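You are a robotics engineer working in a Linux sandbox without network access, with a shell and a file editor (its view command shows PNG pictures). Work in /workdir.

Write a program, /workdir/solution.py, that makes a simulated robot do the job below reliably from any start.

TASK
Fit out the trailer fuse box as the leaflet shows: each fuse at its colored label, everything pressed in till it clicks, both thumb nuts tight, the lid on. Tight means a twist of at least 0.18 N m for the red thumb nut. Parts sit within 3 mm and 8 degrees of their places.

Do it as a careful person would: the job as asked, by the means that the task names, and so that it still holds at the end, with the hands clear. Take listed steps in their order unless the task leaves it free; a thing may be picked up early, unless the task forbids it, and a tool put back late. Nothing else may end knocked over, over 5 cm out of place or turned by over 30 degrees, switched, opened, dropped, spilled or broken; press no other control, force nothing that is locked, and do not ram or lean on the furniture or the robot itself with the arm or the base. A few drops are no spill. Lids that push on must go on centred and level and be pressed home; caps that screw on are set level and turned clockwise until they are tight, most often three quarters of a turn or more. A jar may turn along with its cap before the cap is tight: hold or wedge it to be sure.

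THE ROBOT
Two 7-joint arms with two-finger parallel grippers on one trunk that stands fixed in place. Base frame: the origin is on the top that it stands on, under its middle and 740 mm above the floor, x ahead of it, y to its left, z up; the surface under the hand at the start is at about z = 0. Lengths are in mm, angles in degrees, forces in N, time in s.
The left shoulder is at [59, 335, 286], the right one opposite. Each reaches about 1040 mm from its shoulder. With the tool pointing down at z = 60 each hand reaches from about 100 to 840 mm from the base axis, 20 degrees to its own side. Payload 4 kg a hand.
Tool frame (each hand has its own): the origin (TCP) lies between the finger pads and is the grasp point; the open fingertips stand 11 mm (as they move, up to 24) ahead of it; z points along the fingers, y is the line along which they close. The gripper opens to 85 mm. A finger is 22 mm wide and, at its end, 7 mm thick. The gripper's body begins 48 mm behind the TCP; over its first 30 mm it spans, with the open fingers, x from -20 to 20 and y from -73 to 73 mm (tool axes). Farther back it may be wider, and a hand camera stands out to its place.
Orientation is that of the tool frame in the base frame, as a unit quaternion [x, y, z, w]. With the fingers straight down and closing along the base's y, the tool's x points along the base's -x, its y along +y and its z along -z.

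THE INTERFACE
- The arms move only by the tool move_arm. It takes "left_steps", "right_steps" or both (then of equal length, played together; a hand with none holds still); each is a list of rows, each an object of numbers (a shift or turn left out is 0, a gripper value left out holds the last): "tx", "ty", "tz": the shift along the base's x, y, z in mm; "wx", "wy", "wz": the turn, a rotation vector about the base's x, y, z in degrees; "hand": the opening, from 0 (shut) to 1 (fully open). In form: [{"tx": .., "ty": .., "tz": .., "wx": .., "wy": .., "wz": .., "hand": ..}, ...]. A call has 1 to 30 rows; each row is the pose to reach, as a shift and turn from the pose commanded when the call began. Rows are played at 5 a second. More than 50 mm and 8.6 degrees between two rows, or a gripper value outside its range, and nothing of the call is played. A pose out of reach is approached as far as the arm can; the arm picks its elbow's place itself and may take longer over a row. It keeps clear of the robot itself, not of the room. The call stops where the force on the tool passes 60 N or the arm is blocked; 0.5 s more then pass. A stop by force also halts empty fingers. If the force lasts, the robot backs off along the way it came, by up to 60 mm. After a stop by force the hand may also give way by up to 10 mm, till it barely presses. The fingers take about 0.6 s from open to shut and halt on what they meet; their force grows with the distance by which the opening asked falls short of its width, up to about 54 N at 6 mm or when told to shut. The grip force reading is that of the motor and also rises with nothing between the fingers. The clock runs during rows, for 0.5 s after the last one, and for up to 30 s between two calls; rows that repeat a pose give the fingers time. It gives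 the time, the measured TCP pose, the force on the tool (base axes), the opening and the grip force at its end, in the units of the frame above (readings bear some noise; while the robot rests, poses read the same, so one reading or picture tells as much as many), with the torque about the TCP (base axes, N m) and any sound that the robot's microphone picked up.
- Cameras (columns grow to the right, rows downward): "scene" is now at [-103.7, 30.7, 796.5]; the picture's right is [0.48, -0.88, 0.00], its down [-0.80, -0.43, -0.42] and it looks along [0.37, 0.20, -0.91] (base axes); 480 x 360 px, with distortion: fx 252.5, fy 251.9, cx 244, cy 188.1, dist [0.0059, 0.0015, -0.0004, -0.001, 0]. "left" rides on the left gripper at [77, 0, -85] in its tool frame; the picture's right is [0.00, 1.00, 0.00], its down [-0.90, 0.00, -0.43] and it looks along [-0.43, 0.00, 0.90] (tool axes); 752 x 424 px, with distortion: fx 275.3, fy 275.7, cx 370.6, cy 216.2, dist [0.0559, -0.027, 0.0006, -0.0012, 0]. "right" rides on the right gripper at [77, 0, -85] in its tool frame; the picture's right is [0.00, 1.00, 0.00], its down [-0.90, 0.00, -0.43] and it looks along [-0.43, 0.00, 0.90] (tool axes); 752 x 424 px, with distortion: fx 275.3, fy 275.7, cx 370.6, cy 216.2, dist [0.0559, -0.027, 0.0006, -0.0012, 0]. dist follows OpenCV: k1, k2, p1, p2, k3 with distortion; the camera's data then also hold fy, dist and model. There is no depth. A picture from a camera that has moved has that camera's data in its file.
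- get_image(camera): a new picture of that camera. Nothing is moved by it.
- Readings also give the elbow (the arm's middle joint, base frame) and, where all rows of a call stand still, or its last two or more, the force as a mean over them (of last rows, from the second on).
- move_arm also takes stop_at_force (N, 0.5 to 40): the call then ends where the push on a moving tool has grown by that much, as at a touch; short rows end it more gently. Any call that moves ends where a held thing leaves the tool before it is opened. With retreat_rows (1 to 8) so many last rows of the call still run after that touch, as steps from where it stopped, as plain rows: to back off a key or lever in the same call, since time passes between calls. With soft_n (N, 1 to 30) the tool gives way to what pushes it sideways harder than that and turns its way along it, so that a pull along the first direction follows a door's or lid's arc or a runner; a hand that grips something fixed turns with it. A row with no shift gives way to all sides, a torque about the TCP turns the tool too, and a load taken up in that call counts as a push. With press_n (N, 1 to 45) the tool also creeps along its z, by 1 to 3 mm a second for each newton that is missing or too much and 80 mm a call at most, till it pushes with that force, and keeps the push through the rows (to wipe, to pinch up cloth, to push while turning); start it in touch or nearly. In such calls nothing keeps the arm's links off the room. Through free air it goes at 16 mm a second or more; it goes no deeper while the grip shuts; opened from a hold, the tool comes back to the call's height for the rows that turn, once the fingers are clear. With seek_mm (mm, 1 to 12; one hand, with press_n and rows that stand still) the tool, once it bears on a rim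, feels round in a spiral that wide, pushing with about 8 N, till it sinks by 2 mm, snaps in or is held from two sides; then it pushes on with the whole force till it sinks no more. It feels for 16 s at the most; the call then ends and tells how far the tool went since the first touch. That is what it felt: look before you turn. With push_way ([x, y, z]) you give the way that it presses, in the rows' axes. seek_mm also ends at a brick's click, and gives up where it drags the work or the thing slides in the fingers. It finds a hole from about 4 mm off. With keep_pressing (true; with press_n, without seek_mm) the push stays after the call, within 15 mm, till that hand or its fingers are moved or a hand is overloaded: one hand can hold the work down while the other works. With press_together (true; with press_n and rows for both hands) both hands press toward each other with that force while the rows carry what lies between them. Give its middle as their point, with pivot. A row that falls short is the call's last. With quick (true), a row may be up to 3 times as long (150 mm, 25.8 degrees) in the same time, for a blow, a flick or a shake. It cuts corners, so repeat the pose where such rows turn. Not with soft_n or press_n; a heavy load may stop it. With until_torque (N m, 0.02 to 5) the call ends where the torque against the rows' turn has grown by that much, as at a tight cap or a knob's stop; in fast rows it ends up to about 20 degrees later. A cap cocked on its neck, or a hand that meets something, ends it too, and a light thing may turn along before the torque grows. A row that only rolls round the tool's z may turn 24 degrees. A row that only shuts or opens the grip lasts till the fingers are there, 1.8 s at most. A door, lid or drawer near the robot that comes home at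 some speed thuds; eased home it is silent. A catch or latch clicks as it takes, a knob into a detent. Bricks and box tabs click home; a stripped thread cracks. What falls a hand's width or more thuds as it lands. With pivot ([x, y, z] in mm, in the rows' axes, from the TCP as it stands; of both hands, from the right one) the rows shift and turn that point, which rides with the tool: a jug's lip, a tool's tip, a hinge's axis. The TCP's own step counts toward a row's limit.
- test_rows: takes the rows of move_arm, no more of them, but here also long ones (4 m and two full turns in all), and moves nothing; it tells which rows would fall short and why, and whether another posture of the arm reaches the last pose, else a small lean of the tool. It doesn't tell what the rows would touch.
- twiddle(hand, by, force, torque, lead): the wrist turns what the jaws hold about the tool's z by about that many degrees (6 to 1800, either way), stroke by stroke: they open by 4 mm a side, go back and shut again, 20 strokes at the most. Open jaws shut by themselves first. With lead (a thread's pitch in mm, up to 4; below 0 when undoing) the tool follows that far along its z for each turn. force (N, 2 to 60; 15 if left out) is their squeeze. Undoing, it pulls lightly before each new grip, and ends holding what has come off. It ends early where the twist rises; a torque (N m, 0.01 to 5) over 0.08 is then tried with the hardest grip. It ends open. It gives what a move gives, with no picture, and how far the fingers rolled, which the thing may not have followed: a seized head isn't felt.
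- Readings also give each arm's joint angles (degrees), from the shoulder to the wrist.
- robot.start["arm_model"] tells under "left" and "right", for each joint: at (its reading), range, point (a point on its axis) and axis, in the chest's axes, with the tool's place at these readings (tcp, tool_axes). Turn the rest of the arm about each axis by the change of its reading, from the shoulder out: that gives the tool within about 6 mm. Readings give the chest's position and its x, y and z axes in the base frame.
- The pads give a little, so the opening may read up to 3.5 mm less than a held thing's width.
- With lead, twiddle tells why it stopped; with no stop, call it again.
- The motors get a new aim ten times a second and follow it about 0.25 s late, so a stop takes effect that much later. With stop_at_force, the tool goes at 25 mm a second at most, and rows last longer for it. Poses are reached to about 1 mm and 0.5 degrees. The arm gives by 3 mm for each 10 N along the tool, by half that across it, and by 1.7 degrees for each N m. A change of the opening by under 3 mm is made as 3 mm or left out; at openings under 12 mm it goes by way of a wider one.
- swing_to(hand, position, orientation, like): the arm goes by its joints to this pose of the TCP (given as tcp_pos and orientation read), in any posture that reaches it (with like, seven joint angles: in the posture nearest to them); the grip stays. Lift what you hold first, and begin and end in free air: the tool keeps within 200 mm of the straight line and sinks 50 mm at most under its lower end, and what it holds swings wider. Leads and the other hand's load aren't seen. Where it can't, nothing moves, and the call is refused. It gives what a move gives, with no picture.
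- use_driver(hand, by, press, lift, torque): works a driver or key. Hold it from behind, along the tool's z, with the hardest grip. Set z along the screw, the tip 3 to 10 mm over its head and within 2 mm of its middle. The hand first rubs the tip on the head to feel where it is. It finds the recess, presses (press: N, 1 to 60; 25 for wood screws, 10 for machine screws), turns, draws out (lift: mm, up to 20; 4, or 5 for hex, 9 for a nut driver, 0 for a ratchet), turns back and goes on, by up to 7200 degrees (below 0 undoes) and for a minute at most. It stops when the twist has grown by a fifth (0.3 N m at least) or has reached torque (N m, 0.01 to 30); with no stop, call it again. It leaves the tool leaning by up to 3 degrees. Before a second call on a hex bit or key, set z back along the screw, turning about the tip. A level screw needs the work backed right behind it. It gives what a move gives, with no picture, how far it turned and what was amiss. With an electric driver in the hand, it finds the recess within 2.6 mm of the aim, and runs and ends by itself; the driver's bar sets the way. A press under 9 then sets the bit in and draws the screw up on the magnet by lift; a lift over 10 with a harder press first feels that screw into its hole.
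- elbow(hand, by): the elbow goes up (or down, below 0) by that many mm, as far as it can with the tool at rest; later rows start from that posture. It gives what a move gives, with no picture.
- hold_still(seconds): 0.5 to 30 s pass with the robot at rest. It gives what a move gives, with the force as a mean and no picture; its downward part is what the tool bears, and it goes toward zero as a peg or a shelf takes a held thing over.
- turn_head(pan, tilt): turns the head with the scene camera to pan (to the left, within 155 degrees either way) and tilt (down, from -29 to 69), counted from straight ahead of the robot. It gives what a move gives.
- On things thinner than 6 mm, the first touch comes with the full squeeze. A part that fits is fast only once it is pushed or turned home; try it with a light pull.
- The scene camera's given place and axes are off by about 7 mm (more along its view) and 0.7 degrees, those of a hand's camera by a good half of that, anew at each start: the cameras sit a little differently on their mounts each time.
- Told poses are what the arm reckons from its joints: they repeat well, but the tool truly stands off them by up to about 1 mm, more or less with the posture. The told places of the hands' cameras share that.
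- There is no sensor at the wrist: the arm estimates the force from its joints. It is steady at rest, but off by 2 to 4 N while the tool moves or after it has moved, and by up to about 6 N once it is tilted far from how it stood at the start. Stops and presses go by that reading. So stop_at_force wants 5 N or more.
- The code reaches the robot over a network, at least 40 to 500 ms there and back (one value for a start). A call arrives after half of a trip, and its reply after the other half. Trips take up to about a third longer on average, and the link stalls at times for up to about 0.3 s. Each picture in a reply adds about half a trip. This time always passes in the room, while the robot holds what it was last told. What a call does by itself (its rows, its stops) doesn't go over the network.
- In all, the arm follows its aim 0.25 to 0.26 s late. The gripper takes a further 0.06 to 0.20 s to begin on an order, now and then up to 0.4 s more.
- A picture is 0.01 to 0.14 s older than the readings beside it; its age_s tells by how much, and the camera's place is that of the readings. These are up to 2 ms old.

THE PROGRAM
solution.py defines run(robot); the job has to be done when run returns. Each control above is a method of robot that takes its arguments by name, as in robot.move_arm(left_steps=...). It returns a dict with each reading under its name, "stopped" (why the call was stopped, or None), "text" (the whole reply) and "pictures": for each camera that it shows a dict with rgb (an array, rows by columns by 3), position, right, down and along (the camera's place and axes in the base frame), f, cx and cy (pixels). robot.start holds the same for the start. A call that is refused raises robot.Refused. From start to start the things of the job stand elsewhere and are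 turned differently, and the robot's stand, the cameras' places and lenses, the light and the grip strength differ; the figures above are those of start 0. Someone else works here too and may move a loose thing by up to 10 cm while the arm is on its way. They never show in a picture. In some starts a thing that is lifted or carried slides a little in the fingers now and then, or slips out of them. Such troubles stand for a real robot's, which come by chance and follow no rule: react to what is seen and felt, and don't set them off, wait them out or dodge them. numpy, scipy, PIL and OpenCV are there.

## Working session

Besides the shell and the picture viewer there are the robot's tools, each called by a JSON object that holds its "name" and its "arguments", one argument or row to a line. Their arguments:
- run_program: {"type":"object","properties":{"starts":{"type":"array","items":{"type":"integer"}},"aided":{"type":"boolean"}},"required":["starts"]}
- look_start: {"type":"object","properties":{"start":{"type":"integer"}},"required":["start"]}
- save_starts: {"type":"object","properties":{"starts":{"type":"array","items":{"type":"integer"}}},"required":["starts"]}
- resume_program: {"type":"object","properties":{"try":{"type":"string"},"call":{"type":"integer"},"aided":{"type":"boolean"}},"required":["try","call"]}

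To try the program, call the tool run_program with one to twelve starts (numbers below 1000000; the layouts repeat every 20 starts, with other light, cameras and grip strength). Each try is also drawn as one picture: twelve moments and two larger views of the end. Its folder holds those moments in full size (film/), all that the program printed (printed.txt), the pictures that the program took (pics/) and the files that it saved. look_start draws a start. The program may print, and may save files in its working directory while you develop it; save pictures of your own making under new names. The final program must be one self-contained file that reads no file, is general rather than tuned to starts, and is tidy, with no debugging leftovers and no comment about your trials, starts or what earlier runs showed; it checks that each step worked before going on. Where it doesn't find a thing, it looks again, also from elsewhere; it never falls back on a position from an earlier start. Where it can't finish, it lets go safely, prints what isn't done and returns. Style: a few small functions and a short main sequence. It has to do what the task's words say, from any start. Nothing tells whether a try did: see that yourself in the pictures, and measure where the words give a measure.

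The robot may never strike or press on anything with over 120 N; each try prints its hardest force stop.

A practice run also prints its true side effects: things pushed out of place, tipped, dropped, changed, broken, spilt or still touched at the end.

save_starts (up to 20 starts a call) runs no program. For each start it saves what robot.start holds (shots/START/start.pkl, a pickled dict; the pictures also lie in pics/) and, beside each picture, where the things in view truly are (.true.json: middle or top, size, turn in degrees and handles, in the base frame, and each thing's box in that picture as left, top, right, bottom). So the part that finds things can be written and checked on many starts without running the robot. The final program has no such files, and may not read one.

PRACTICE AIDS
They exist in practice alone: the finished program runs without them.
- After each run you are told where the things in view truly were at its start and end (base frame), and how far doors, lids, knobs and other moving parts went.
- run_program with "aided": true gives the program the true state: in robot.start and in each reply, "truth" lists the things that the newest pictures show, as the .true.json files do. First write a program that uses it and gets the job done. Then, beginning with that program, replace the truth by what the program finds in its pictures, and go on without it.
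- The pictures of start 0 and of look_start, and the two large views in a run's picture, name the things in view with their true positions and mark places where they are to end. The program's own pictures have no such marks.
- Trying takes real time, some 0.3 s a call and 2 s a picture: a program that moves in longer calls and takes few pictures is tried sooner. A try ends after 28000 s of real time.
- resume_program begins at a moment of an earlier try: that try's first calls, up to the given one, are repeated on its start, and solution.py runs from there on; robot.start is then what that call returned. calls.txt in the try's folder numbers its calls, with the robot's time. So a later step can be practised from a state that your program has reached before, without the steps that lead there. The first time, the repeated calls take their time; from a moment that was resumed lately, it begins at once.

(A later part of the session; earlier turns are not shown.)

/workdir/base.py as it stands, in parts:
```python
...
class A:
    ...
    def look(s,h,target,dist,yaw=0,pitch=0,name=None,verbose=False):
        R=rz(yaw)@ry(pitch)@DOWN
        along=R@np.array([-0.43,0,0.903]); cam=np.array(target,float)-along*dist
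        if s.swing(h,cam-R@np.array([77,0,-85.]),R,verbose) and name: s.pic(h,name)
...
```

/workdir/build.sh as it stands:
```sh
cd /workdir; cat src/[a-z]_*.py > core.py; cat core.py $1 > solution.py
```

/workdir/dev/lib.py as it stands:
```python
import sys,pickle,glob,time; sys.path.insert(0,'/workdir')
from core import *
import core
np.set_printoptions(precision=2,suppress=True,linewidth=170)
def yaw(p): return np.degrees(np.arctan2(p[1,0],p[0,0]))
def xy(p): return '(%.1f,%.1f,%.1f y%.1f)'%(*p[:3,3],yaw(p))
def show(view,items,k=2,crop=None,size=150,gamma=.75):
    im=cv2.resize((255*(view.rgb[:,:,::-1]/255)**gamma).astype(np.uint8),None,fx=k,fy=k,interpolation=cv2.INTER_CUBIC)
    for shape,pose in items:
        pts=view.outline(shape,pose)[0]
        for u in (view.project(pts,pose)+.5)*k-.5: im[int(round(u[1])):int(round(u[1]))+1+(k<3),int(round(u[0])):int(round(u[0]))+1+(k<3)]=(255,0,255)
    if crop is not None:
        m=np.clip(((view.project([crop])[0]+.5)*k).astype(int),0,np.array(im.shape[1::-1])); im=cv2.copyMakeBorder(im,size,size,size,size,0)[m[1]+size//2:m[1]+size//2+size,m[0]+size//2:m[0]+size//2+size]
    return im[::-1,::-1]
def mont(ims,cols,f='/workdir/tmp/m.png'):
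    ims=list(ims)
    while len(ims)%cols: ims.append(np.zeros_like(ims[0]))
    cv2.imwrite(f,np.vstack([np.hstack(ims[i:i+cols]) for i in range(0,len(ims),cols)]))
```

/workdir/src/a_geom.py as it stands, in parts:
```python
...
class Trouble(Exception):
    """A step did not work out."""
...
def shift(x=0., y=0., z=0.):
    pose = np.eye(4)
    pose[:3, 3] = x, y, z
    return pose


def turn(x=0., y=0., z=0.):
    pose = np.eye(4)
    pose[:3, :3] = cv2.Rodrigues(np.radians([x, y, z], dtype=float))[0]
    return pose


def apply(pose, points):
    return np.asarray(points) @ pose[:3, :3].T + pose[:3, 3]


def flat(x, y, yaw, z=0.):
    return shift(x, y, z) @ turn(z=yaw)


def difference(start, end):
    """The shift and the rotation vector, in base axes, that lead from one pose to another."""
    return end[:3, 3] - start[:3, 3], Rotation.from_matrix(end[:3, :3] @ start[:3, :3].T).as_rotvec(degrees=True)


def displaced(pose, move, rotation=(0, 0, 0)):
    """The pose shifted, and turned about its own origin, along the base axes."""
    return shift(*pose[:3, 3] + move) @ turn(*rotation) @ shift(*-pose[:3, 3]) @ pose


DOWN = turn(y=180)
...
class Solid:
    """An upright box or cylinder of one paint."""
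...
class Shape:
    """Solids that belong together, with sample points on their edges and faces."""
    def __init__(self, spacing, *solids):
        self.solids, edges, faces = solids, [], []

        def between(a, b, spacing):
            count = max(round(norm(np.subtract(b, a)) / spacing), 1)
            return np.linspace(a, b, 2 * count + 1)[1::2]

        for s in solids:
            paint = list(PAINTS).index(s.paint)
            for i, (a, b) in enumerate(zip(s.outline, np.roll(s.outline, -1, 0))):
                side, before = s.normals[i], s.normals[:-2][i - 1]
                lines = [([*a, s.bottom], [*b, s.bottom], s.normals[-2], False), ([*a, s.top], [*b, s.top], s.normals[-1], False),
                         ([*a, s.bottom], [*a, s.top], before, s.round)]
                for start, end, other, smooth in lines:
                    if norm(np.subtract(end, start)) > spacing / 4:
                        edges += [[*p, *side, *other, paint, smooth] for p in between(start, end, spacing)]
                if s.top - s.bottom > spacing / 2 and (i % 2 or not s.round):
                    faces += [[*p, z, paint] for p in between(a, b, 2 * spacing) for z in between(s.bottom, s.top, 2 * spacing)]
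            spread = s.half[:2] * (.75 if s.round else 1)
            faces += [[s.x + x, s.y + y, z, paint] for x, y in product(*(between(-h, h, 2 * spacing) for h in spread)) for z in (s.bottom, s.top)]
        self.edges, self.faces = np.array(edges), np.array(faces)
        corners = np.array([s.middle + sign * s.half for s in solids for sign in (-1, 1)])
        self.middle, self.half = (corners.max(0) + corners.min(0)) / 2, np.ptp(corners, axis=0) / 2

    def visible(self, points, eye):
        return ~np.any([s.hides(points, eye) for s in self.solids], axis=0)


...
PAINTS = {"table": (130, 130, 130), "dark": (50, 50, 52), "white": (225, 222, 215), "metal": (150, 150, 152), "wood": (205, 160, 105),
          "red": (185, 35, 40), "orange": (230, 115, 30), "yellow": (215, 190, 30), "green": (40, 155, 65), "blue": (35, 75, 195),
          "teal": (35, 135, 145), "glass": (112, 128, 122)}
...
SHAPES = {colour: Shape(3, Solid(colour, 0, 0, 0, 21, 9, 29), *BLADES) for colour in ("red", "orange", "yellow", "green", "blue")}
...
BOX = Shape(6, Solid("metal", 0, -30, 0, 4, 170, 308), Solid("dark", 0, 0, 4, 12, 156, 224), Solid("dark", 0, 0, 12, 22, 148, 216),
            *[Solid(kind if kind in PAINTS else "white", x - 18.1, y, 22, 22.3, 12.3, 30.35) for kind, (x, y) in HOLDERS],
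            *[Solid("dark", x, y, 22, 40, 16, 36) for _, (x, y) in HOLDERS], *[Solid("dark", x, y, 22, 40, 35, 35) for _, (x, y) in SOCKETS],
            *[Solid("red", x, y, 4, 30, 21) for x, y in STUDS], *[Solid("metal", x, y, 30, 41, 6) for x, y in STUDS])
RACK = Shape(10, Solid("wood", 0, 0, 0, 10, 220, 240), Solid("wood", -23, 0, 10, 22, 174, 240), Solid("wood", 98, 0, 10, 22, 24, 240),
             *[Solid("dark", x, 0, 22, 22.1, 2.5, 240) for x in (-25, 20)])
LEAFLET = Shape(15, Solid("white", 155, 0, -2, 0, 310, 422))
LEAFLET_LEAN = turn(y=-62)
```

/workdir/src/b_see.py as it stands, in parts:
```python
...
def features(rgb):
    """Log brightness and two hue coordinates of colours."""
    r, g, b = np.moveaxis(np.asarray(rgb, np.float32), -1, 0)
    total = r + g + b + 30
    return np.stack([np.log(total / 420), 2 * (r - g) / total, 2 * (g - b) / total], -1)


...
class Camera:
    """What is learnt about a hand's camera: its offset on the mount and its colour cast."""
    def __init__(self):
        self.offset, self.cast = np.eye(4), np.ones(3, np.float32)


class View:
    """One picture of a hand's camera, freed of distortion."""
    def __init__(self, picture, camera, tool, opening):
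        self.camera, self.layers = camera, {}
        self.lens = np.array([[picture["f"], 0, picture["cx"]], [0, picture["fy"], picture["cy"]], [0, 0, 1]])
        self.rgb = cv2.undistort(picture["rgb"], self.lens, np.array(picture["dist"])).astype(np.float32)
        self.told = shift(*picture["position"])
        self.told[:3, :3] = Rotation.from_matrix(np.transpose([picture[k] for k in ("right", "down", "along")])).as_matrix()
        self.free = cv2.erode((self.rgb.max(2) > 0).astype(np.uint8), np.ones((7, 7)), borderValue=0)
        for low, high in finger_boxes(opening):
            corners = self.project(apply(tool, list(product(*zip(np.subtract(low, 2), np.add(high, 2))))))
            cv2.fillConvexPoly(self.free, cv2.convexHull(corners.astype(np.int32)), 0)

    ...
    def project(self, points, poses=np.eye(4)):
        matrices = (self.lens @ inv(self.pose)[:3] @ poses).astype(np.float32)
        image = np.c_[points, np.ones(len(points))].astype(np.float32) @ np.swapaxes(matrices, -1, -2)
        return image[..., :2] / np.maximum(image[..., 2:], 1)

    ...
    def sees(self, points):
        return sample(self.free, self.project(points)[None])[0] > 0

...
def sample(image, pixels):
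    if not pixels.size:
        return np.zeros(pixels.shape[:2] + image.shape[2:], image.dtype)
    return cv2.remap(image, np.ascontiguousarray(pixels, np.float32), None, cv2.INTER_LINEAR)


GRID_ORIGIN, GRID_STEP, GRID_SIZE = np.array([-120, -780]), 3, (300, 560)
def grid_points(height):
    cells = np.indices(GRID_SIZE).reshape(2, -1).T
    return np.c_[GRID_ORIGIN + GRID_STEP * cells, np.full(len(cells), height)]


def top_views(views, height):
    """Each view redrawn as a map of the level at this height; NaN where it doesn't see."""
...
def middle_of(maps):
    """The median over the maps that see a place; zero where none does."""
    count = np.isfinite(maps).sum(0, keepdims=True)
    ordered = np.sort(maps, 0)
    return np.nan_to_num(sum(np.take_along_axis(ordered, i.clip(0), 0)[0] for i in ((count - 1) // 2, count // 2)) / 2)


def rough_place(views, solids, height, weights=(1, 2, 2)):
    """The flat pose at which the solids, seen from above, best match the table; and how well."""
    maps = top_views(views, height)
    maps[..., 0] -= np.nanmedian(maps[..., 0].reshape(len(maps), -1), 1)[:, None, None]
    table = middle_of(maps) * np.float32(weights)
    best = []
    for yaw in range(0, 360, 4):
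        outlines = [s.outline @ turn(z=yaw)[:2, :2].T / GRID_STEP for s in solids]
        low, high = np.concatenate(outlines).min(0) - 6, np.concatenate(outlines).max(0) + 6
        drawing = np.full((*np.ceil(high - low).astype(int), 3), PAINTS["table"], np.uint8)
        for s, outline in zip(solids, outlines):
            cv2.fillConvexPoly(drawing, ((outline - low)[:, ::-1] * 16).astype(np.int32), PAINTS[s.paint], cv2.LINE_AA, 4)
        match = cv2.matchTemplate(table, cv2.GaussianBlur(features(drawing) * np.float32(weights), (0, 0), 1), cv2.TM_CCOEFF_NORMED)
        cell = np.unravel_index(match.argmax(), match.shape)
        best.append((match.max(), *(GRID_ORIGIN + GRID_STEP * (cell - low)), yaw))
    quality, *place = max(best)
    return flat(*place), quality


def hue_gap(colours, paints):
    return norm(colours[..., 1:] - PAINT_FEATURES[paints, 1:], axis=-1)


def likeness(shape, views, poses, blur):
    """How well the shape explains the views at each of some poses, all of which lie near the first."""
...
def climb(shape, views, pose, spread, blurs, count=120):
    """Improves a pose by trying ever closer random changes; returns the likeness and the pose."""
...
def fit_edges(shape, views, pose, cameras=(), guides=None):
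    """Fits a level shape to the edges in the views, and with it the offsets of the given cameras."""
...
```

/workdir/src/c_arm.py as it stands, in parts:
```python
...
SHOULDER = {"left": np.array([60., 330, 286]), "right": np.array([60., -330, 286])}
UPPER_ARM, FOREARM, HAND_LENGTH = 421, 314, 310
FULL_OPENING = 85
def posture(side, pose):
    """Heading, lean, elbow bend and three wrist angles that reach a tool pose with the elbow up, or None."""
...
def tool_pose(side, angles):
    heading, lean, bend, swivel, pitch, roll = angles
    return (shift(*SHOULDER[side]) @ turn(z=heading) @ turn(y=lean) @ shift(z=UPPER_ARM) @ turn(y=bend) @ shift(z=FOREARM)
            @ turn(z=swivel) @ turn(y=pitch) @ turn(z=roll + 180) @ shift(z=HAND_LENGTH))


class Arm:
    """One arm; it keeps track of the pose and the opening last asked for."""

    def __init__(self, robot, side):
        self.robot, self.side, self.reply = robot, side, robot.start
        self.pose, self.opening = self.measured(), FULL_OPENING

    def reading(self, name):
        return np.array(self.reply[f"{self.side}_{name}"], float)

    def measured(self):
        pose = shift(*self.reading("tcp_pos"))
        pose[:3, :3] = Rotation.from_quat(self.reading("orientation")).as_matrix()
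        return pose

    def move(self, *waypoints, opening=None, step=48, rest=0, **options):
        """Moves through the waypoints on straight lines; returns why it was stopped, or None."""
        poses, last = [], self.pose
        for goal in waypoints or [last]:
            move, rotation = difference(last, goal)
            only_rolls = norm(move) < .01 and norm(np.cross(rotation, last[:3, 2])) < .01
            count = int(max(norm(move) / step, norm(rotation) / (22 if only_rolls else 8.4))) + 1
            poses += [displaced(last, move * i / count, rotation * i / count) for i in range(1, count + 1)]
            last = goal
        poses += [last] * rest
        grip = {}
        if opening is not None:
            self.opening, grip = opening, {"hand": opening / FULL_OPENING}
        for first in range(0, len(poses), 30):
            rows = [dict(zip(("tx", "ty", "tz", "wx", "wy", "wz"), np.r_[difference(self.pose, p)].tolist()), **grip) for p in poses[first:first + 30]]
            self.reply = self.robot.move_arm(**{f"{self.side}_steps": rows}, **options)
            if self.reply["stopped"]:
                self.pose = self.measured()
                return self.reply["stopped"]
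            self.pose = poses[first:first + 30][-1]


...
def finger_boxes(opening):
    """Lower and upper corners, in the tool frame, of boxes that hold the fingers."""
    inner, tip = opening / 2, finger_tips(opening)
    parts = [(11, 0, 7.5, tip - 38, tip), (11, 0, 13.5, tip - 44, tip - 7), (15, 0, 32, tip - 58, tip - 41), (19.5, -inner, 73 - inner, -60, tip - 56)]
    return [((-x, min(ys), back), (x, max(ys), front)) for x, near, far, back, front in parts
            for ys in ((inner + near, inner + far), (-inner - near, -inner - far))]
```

View /workdir/tmp/m.png

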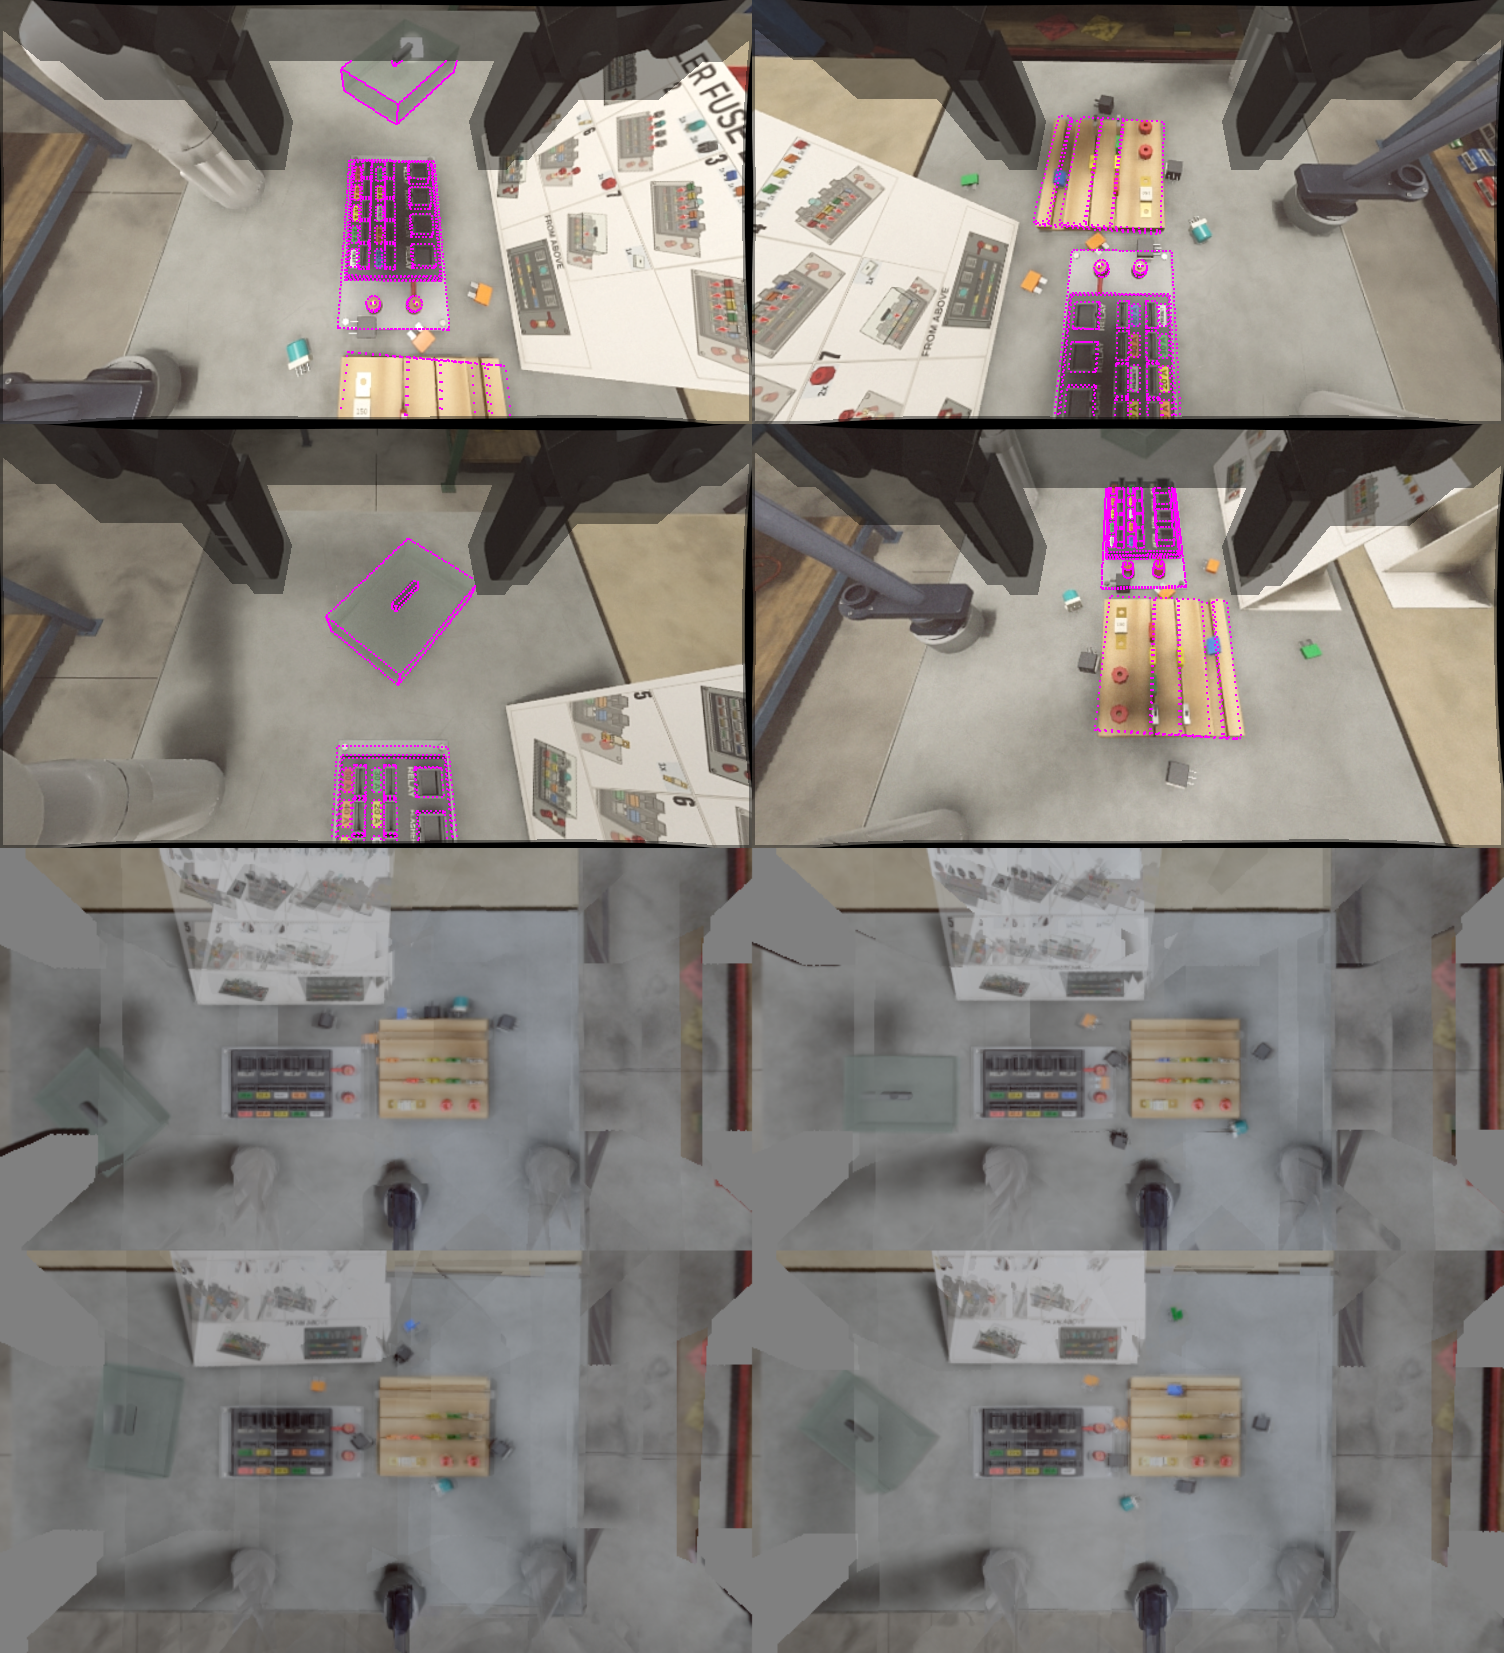

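```bash
cd /workdir; python - <<'E'
s=open('src/b_see.py').read()
a=s.index('def rough_place'); b=s.index('def hue_gap')
s=s[:a]+'''def rough_place(views, solids, height, yaws, near=(300, 0), within=900, weights=(1, 2, 2)):
    """The level pose at which the solids, drawn from above, best match the views; and how well they do."""
    maps = top_views(views, height)
    maps[..., 0] -= np.nanmedian(maps[..., 0].reshape(len(maps), -1), 1)[:, None, None]
    table, best = middle_of(maps) * np.float32(weights), []
    for yaw in yaws:
        outlines = [s.outline @ turn(z=yaw)[:2, :2].T / GRID_STEP for s in solids]
        low = np.concatenate(outlines).min(0) - 6
        size = np.ceil(np.concatenate(outlines).max(0) + 6 - low).astype(int)
        drawing = np.full((*size * 3, 3), PAINTS["table"], np.uint8)
        for s, outline in zip(solids, outlines):
            cv2.fillConvexPoly(drawing, np.rint((outline - low)[:, ::-1] * 3 + 1).astype(np.int32), PAINTS[s.paint])
        drawing = cv2.GaussianBlur(features(drawing) * np.float32(weights), (0, 0), 3)[1::3, 1::3]
        match = cv2.matchTemplate(table, drawing, cv2.TM_CCOEFF_NORMED)
        places = GRID_ORIGIN + GRID_STEP * (np.indices(match.shape).reshape(2, -1).T - low)
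        match = match.ravel() * (norm(places - near, axis=1) < within)
        best.append((match.max(), *places[match.argmax()], yaw))
    quality, *place = max(best)
    return flat(*place), quality


'''+s[b:]
open('src/b_see.py','w').write(s)
s=open('src/a_geom.py').read()
s=s.replace('''def difference(''','''def heading_of(pose):
    return np.degrees(np.arctan2(pose[1, 0], pose[0, 0]))


def difference(''')
s=s.replace('''        self.middle, self.half = (corners''','''        self.middles, self.halves, self.rounds = (np.array([getattr(s, name) for s in solids]) for name in ("middle", "half", "round"))
        self.middle, self.half = (corners''')
s=s.replace('''    def visible(self, points, eye):''','''    def gap(self, balls, pose):
        """The least distance, up to 30 mm, between the shape at a pose and some balls (x, y, z, radius)."""
        points, radii = (balls[:, :3] - pose[:3, 3]) @ pose[:3, :3], balls[:, 3]
        close = (abs(points - self.middle) - self.half).max(1) < radii + 30
        offsets = abs(points[close, None] - self.middles)
        beyond = offsets - self.halves
        across = np.where(self.rounds, norm(offsets[..., :2], axis=2) - self.halves[:, 0], beyond[..., :2].max(2))
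        return (np.maximum(across, beyond[..., 2]) - radii[close, None]).min(initial=30)

    def visible(self, points, eye):''')
s+='''LEAFLET_AND_STAND = Shape(500, Solid("white", 155, 0, -180, 0, 310, 422))
CABLE = Shape(500, Solid("red", 31, -125, 4, 14, 8, 34))
TRUNK = Shape(500, Solid("dark", 0, 0, 0, 70, 92), Solid("dark", -5, 0, 70, 115, 135, 64), Solid("dark", -20, 0, 115, 350, 70, 50),
              Solid("dark", -55, 0, 350, 850, 90, 50), *[Solid("white", 60, y, 0, 340, 105) for y in (-330, 330)])
'''
open('src/a_geom.py','w').write(s)

s=open('src/c_arm.py').read()
s=s.replace("(15, 0, 32, tip - 58, tip - 41), (19.5, -inner, 73 - inner, -60, tip - 56)]","(16, 0, 33, tip - 62, tip - 40), (19.5, 0, 52 - inner / 2, -75, tip - 52)]")
s=s.replace('''class Arm:''','''def strain(side, pose):
    """How awkward a tool pose is for an arm: 0 for an easy one, infinite if it is out of reach."""
    angles = posture(side, pose)
    if angles is None:
        return np.inf
    heading, _, bend, swivel, pitch, roll = abs(angles)
    load = np.array([(heading - 70) / 45, (bend - 130) / 15, (55 - bend) / 35, (swivel - 50) / 60, (pitch - 90) / 20, (25 - pitch) / 22, (roll - 110) / 52])
    return np.inf if load.max() > 1 else (load.clip(0) ** 2).sum()


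@lru_cache(None)
def hand_balls(opening):
    """Balls (x, y, z, radius) in the tool frame that stand for fingers, gripper body, camera and wrist."""
    balls = [(0, 0, z, 47) for z in range(-115, -340, -25)] + [(0, y, -75, 30) for y in (-30, 0, 30)] + [(x, 0, -98, 34) for x in (50, 78)]
    for low, high in finger_boxes(opening):
        spacing = 4 if high[2] > -10 else 8
        axes = [np.linspace(a, b, int((b - a) / spacing) + 2) for a, b in zip(low, high)]
        balls += [(*p, 0 if spacing == 4 else 2) for p in product(*axes) if p[2] == high[2] or p[0] in (low[0], high[0]) and p[1] in (low[1], high[1])]
    return np.array(balls)


def arm_balls(side, pose, opening):
    balls = hand_balls(round(opening)).copy()
    balls[:, :3] = apply(pose, balls[:, :3])
    heading, lean = posture(side, pose)[:2]
    elbow = apply(shift(*SHOULDER[side]) @ turn(z=heading) @ turn(y=lean), (0, 0, UPPER_ARM))
    return np.r_[balls, np.linspace([*elbow, 60], [*apply(pose, (0, 0, -HAND_LENGTH)), 55], 7)]


class Arm:''')
s=s.replace("self.pose, self.opening = self.measured(), FULL_OPENING","self.pose, self.opening = self.measured(), FULL_OPENING\n        self.camera, self.held, self.grip = Camera(), None, None")
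s=s.replace('''    def move(self, *waypoints''','''    def look(self):
        picture = self.robot.get_image(camera=self.side)["pictures"][self.side]
        return View(picture, self.camera, self.measured(), self.reading("gripper_width"))

    def angles(self, pose):
        """The posture for a pose near the present one, with the roll counted as the wrist now stands."""
        angles = posture(self.side, pose)
        if angles is not None:
            wound = self.reading("joint angles")[[4, 6]].sum() * (1 if self.side == "left" else -1)
            angles[5] += 360 * np.round((wound - angles[3] - angles[5]) / 360)
        return angles

    def move(self, *waypoints''')
open('src/c_arm.py','w').write(s)
E
cat > src/d_job.py <<'E'


# ---------------------------------------------------------------- the work place

@dataclass(eq=False)
class Part:
    kind: str
    pose: np.ndarray
    fitted: bool = False

    @property
    def shape(self):
        return SHAPES[self.kind]

    @property
    def middle(self):
        return apply(self.pose, self.shape.middle)


class Bench:
    """The two arms and what is known of the things around them."""

    def __init__(self, robot):
        self.robot, self.arms = robot, [Arm(robot, side) for side in SHOULDER]
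        self.fixtures, self.parts = [(TRUNK, np.eye(4))], []

    def other(self, arm):
        return self.arms[arm is self.arms[0]]

    def gap(self, balls, but=None):
        things = self.fixtures + [(part.shape, part.pose) for part in self.parts if part is not but]
        return min((balls[:, 2] - balls[:, 3]).min(), *(shape.gap(balls, pose) for shape, pose in things))

    def room(self, arm, pose, opening=None, but=None):
        """The clearance of an arm at a pose, with what it holds; below zero if it collides or can't reach."""
        if posture(arm.side, pose) is None:
            return -np.inf
        balls = arm_balls(arm.side, pose, arm.opening if opening is None else opening)
        if arm.held and not but:
            points = apply(pose @ inv(arm.grip), arm.held.shape.edges[::3, :3])
            balls = np.r_[balls, np.c_[points, np.zeros(len(points))]]
        return self.gap(balls, but or arm.held)


def route(bench, arm, goal):
    """Waypoints up, across and down to the goal, as low as the things on the table allow."""
    for height in (90, 130, 180, 250, 330, 400):
        start, end = (displaced(pose, (0, 0, max(0, height - pose[2, 3]))) for pose in (arm.pose, goal))
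        first, last = arm.angles(start), posture(arm.side, end)
        if first is not None and last is not None:
            count = int(max(abs(last - first).max(), abs(last[5] - first[5] - last[0] + first[0])) / 7.5) + 2
            path = [tool_pose(arm.side, angles) for angles in np.linspace(first, last, count)]
            if all(bench.room(arm, pose) > 12 for pose in path):
                break
    else:
        raise Trouble("no free way for the arm")
    if abs(last - first)[:5].max() < .01:
        path = [start @ turn(z=roll) for roll in np.linspace(0, last[5] - first[5], 3)]
    return path + [goal]


def travel(bench, arm, goal, opening=None):
    if arm.move(*route(bench, arm, goal), opening=opening, rest=1):
        raise Trouble(arm.reply["stopped"])
    if norm(difference(goal, arm.measured())[0]) > 4:
        raise Trouble("the arm fell short")
    lean = posture(arm.side, goal)[1]
    if arm.reading("elbow")[2] < SHOULDER[arm.side][2] + UPPER_ARM * np.cos(np.radians(lean)) - 70:
        arm.reply = bench.robot.elbow(hand=arm.side, by=200)


def park(bench, arm):
    outward = np.sign(SHOULDER[arm.side][1])
    goal = flat(290, 600 * outward, 170 * outward, 330) @ DOWN
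    if norm(difference(arm.pose, goal)[0]) > 5:
        travel(bench, arm, goal)


def viewpoints(bench, arm, spot, height):
    """Free tool poses from which the hand's camera looks down on a spot, each with its awkwardness."""
    found = []
    for yaw, aside, higher in product(range(0, 360, 20), (0, 70), (0, 60)):
        pose = flat(*spot[:2], yaw, height + higher) @ shift(x=-aside) @ DOWN
        cost = strain(arm.side, pose) + aside / 70 + higher / 60
        if cost < np.inf and bench.room(arm, pose) > 15:
            found.append((cost, pose))
    return found


def look_round(bench, arm, spot, height, count):
    """Pictures of a spot from several sides."""
    park(bench, bench.other(arm))
    choices, views = viewpoints(bench, arm, spot, height), []
    for _ in range(count):
        def cost(choice):
            sameness = sum(np.cos(np.radians(heading_of(choice[1]) - yaw)).clip(0) for yaw, _ in views)
            return choice[0] + 4 * sameness + abs(posture(arm.side, choice[1])[5] - arm.angles(arm.pose)[5]) / 200
        travel(bench, arm, min(choices, key=cost)[1])
        views.append((heading_of(arm.pose), arm.look()))
    return [view for _, view in views]


def survey(bench, x=330):
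    """Pictures of the whole table from high up."""
    views = []
    for arm in bench.arms:
        outward = np.sign(SHOULDER[arm.side][1])
        for y, yaw in ((150, 90), (150, -90), (450, -90), (450, 90)):
            travel(bench, arm, flat(x, y * outward, yaw * outward, 380) @ DOWN, FULL_OPENING)
            views.append(arm.look())
        park(bench, arm)
    return views


def balance_colours(camera, views):
    """Takes the grey of the table as the camera's white."""
    points = grid_points(0)[::7]
    points = points[(abs(points[:, :2] - (280, 100)) < (220, 450)).all(1)]
    colours = np.concatenate([sample(v.rgb, v.project(points[v.sees(points)])[None])[0] for v in views if v.camera is camera]) + 1
    camera.cast = np.median(colours / colours.mean(1, keepdims=True), 0)


def measure_box(arm, views, box):
    """The box as this arm sees it; its camera's offset is fitted along with it."""
    views = [view for view in views if view.camera is arm.camera and view.sees(apply(box, BOX.edges[:, :3])).mean() > .4]
    guides = [climb(BOX, [view], box, (4, 4, 3, 0, 0, 1), (4, 3, 2, 1.5, 1), 60)[1] for view in views]
    return fit_edges(BOX, views, box, [arm.camera], guides)


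def find_fixtures(bench, views):
    box, quality = rough_place(views, BOX.solids, 22, range(0, 360, 4))
    if quality < .55:
        raise Trouble("the fuse box is not in sight")
    box = climb(BOX, views, box, (3, 3, 0, 0, 0, 1.5), (3, 2, 2), 40)[1]
    yaws = heading_of(box) + np.arange(-42, 43, 3)
    rack = rough_place(views, RACK.solids[:3], 22, yaws, box[:2, 3], 600, (.3, 2, 2))[0]
    rack = climb(RACK, views, rack, (4, 4, 0, 0, 0, 1.5), (3, 2, 2, 1.5))[1]
    leaflet = rough_place(views, [Solid("white", 25, 0, 0, 1, 50, 422)], 0, yaws, apply(box, (200, 0, 0))[:2], 200)[0]
    leaflet = climb(LEAFLET, views, leaflet @ LEAFLET_LEAN, (8, 12, 0, 0, 0, 2), (5, 4, 3, 2, 1.5))[1]
    bench.box, bench.rack = box, rack
    bench.fixtures = [(TRUNK, np.eye(4)), (BOX, box), (CABLE, box), (RACK, rack), (LEAFLET_AND_STAND, leaflet)]
E
sh build.sh exp1.py; cat > dev/t1.py <<'E'
from lib import *
ims=[]
class R: start=pickle.load(open('../shots/0/start.pkl','rb'))
for s in range(4):
    d=pickle.load(open(f'../runs/010_start{s}/survey.pk','rb')); b=Bench(R); cams={a.side:a.camera for a in b.arms}
    V=[View(p,cams[h],t,85) for h,p,_,t in d]; t=time.time()
    for c in cams.values(): balance_colours(c,V)
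    find_fixtures(b,V); print([xy(p) for _,p in b.fixtures[2:]],time.time()-t,[c.cast for c in cams.values()])
    for v in V: v.rgb[v.free==0]*=.5
    ims+=[show(V[i],[(BOX,b.box),(RACK,b.rack),(LEAFLET,b.fixtures[-1][1])],1) for i in((3,5) if s==0 else(1,5) if s==2 else ())]
    t=time.time(); vp=viewpoints(b,b.arms[0],b.box[:3,3],170); print(len(vp),time.time()-t,len(hand_balls(85)))
mont(ims,2)
E
cd dev; python t1.py
```

```text
['(257.7,270.6,0.0 y-0.8)', '(282.9,-67.9,0.0 y-0.3)', '(490.8,323.0,0.0 y-1.7)'] 4.315625190734863 [array([1.04, 1.01, 0.95], dtype=float32), array([1.04, 1.01, 0.95], dtype=float32)]
61 0.03156638145446777 482
['(253.0,268.9,0.0 y0.3)', '(285.2,-66.7,0.0 y-0.1)', '(501.5,241.0,0.0 y2.9)'] 4.0670247077941895 [array([1.1 , 1.  , 0.91], dtype=float32), array([1.08, 1.02, 0.9 ], dtype=float32)]
61 0.0317835807800293 482
['(352.1,270.3,0.0 y1.0)', '(384.8,-71.8,-0.0 y0.7)', '(609.4,266.5,0.0 y4.5)'] 4.09290623664856 [array([1.05, 1.01, 0.95], dtype=float32), array([1.04, 1.  , 0.96], dtype=float32)]
64 0.031009435653686523 482
['(348.8,272.9,0.0 y0.7)', '(383.8,-69.9,0.0 y-0.7)', '(615.4,233.0,0.0 y2.0)'] 4.1174468994140625 [array([1.05, 1.02, 0.93], dtype=float32), array([1.05, 1.02, 0.94], dtype=float32)]
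64 0.032019615173339844 482
```

View /workdir/tmp/m.png

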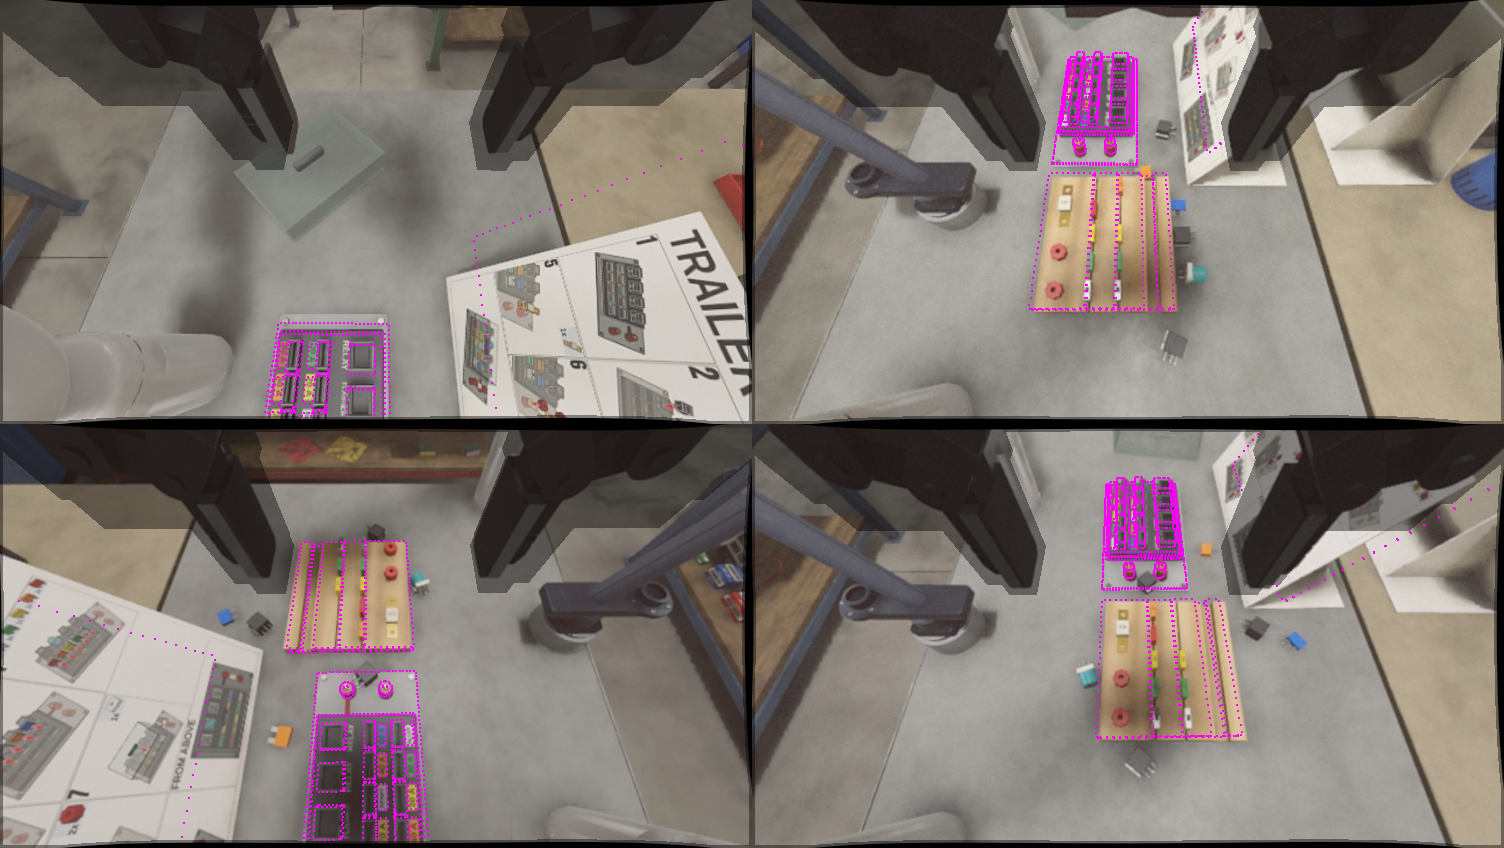

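```bash
cd /workdir; python - <<'E'
s=open('src/d_job.py').read()
a=s.index('    leaflet = rough_place'); b=s.index('    bench.box, bench.rack')
s=s[:a]+'''    rows = [np.array([box @ flat(x, y, yaw) @ LEAFLET_LEAN for x, y in product(np.r_[180:330:8, 100:180:8], np.r_[0:160:10, -160:0:10])])
            for yaw in range(-24, 25, 3)]
    leaflet = np.concatenate(rows)[np.argmax([likeness(LEAFLET, views, poses, 3) for poses in rows])]
    leaflet = climb(LEAFLET, views, leaflet, (4, 4, 0, 0, 0, 1), (3, 2, 1.5))[1]
'''+s[b:]
s=s.replace("    box = climb(BOX, views, box, (3, 3, 0, 0, 0, 1.5), (3, 2, 2), 40)[1]\n","")
s=s.replace("range(0, 360, 4))","range(0, 360, 3))")
open('src/d_job.py','w').write(s)
s=open('src/b_see.py').read()
s=s.replace("self.offset, self.cast = np.eye(4), np.ones(3, np.float32)","self.offset, self.doubt, self.cast = np.eye(4), 6, np.ones(3, np.float32)")
s=s.replace("np.subtract(low, 2), np.add(high, 2)","np.subtract(low, camera.doubt), np.add(high, camera.doubt)")
open('src/b_see.py','w').write(s)
E
sh build.sh exp1.py; cd dev; python t1.py; cd ..
cat > rec.py <<'E'


import sys,pickle,time
np.set_printoptions(precision=1,suppress=True,linewidth=170)
def xy(p): return '(%.1f,%.1f,%.1f y%.1f)'%(*p[:3,3],heading_of(p))
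DATA=[]; TAG=['survey']
def _look(self):
    r=self.robot.get_image(camera=self.side); p=r['pictures'][self.side]
    DATA.append(dict(tag=TAG[0],side=self.side,pic=p,truth=r.get('truth'),tool=self.measured(),opening=float(self.reading('gripper_width'))))
    return View(p,self.camera,self.measured(),self.reading('gripper_width'))
Arm.look=_look
_travel=travel
def travel(bench,arm,goal,opening=None):
    t=arm.reply['clock']
    try: _travel(bench,arm,goal,opening)
    finally:
        p=arm.measured(); w=p[:3,3]-310*p[:3,2]-SHOULDER[arm.side]; u=w/norm(w); sd=np.cross([0,0,1],u); sd/=norm(sd); up=np.cross(u,sd); e=arm.reading('elbow')-SHOULDER[arm.side]
        print(' ',arm.side,arm.reply['clock'],xy(goal),'err',np.r_[difference(goal,p)],'sw %.0f'%np.degrees(np.arctan2(e@sd,e@up)),posture(arm.side,goal).round(),arm.reading('joint angles').round(),'ELBOW' if 'elbow' in arm.reply['text'].split('\n')[0] else '')
E
cat > exp2.py <<'E'


def run(robot):
    sys.stdout=open('log.txt','w',buffering=1); t0=time.time(); b=Bench(robot)
    try:
        V=survey(b)
        for a in b.arms: balance_colours(a.camera,V)
        find_fixtures(b,V); print([xy(p) for _,p in b.fixtures[2:]])
        th={}
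        for d in DATA:
            for t in d['truth']: th[t['name'],tuple(t['centre'])]=t
        for a in b.arms:
            TAG[0]='cal'; W=look_round(b,a,apply(b.box,(0,-30,0)),170,3)
            a.box=measure_box(a,V+W,b.box); a.camera.doubt=2; print(a.side,xy(a.box),np.r_[difference(np.eye(4),a.camera.offset)].round(2).tolist())
        spots=[(n,c) for (n,c),t in th.items() if t['tilt']>5 or 'relay' in n or 'lid' in n]+[('rack',apply(b.rack,(0,-46,0))),('rack',apply(b.rack,(-78,0,0)))]
        best=lambda a,c:min([k for k,_ in viewpoints(b,a,c,150)]+[99])+norm(c[:2]-SHOULDER[a.side][:2])/1000
        jobs=[(min((1,0),key=lambda i:best(b.arms[i],c)),n,c) for n,c in spots]
        for i,n,c in sorted(jobs,key=lambda j:-j[0]):
            TAG[0]=(n,tuple(c)); print(n,c)
            try: look_round(b,b.arms[i],c,170 if 'lid' in n else 130,2)
            except (Trouble,ValueError) as e: print('TROUBLE',e)
    finally:
        pickle.dump(DATA,open('data.pk','wb')); print('wall',time.time()-t0)
E
sh build.sh "rec.py exp2.py"
```

```text
['(256.0,271.0,0.0 y0.0)', '(282.9,-68.2,-0.0 y-0.3)', '(436.5,247.3,0.0 y0.1)'] 4.822674989700317 [array([1.04, 1.01, 0.95], dtype=float32), array([1.04, 1.01, 0.95], dtype=float32)]
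61 0.03137564659118652 482
['(253.0,271.0,0.0 y0.0)', '(285.2,-66.6,0.0 y-0.1)', '(441.8,231.3,-0.0 y0.7)'] 4.656754016876221 [array([1.1 , 1.  , 0.91], dtype=float32), array([1.08, 1.02, 0.9 ], dtype=float32)]
61 0.031039714813232422 482
['(355.0,268.0,0.0 y0.0)', '(384.9,-71.6,0.0 y0.7)', '(535.4,257.2,0.0 y1.4)'] 4.320597171783447 [array([1.05, 1.01, 0.95], dtype=float32), array([1.04, 1.  , 0.96], dtype=float32)]
64 0.03162264823913574 482
['(352.0,271.0,0.0 y0.0)', '(383.2,-69.7,0.0 y-1.4)', '(537.6,245.3,0.0 y-0.6)'] 4.353730201721191 [array([1.05, 1.02, 0.93], dtype=float32), array([1.05, 1.02, 0.93], dtype=float32)]
64 0.03176593780517578 482
```

View /workdir/tmp/m.png

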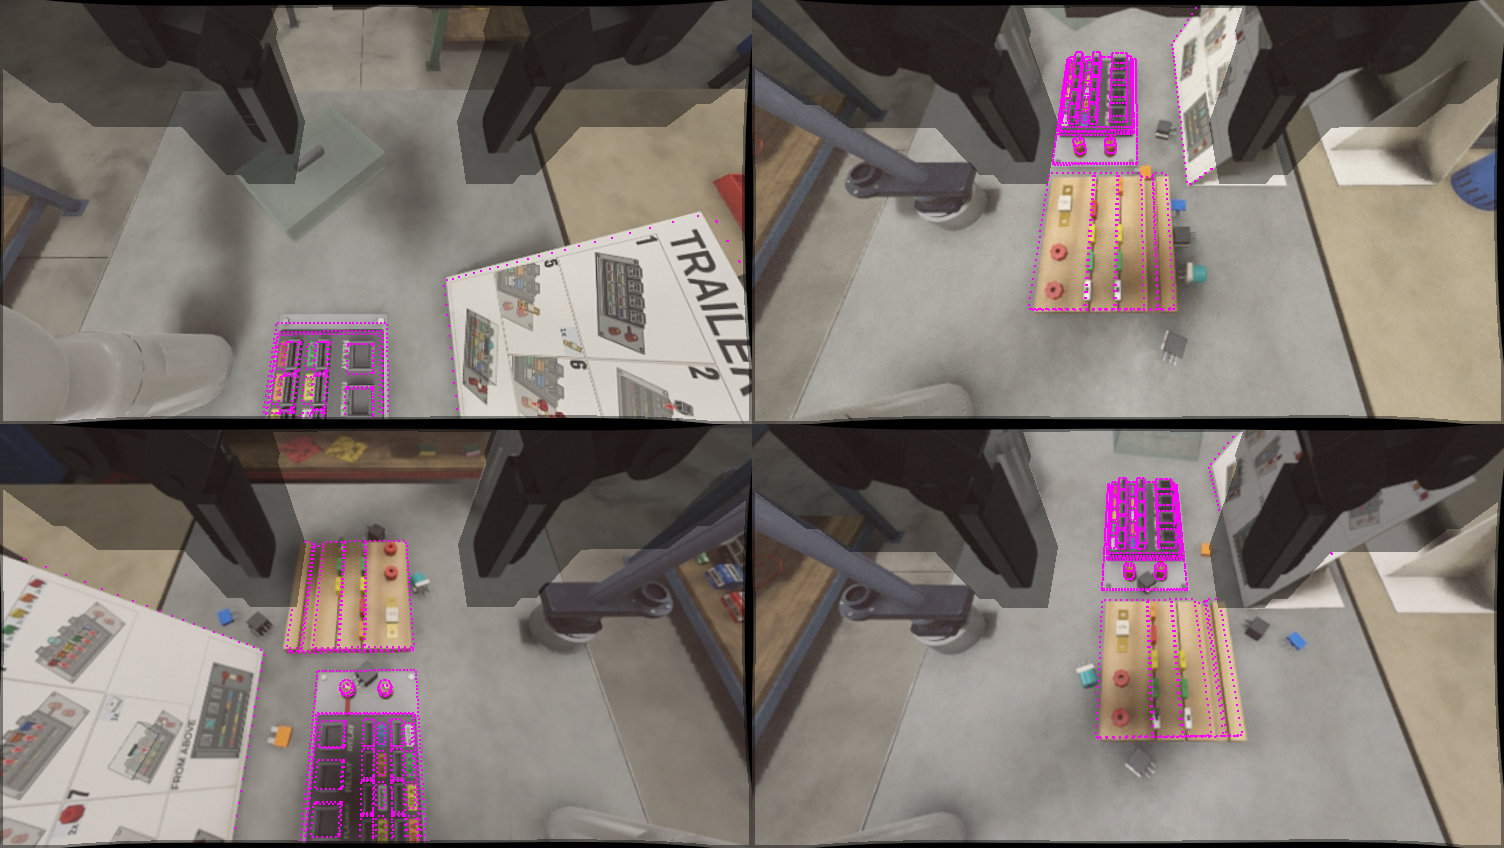

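```bash
cd /workdir; sed -i 's/Solid("white", 155, 0, -2, 0, 310, 422)/Solid("white", 149, 0, -2, 0, 298, 421)/; s/Solid("white", 155, 0, -180, 0, 310, 422)/Solid("white", 150, 0, -180, 0, 304, 425)/' src/a_geom.py; sh build.sh "rec.py exp2.py"
```

```text
(no output)
```

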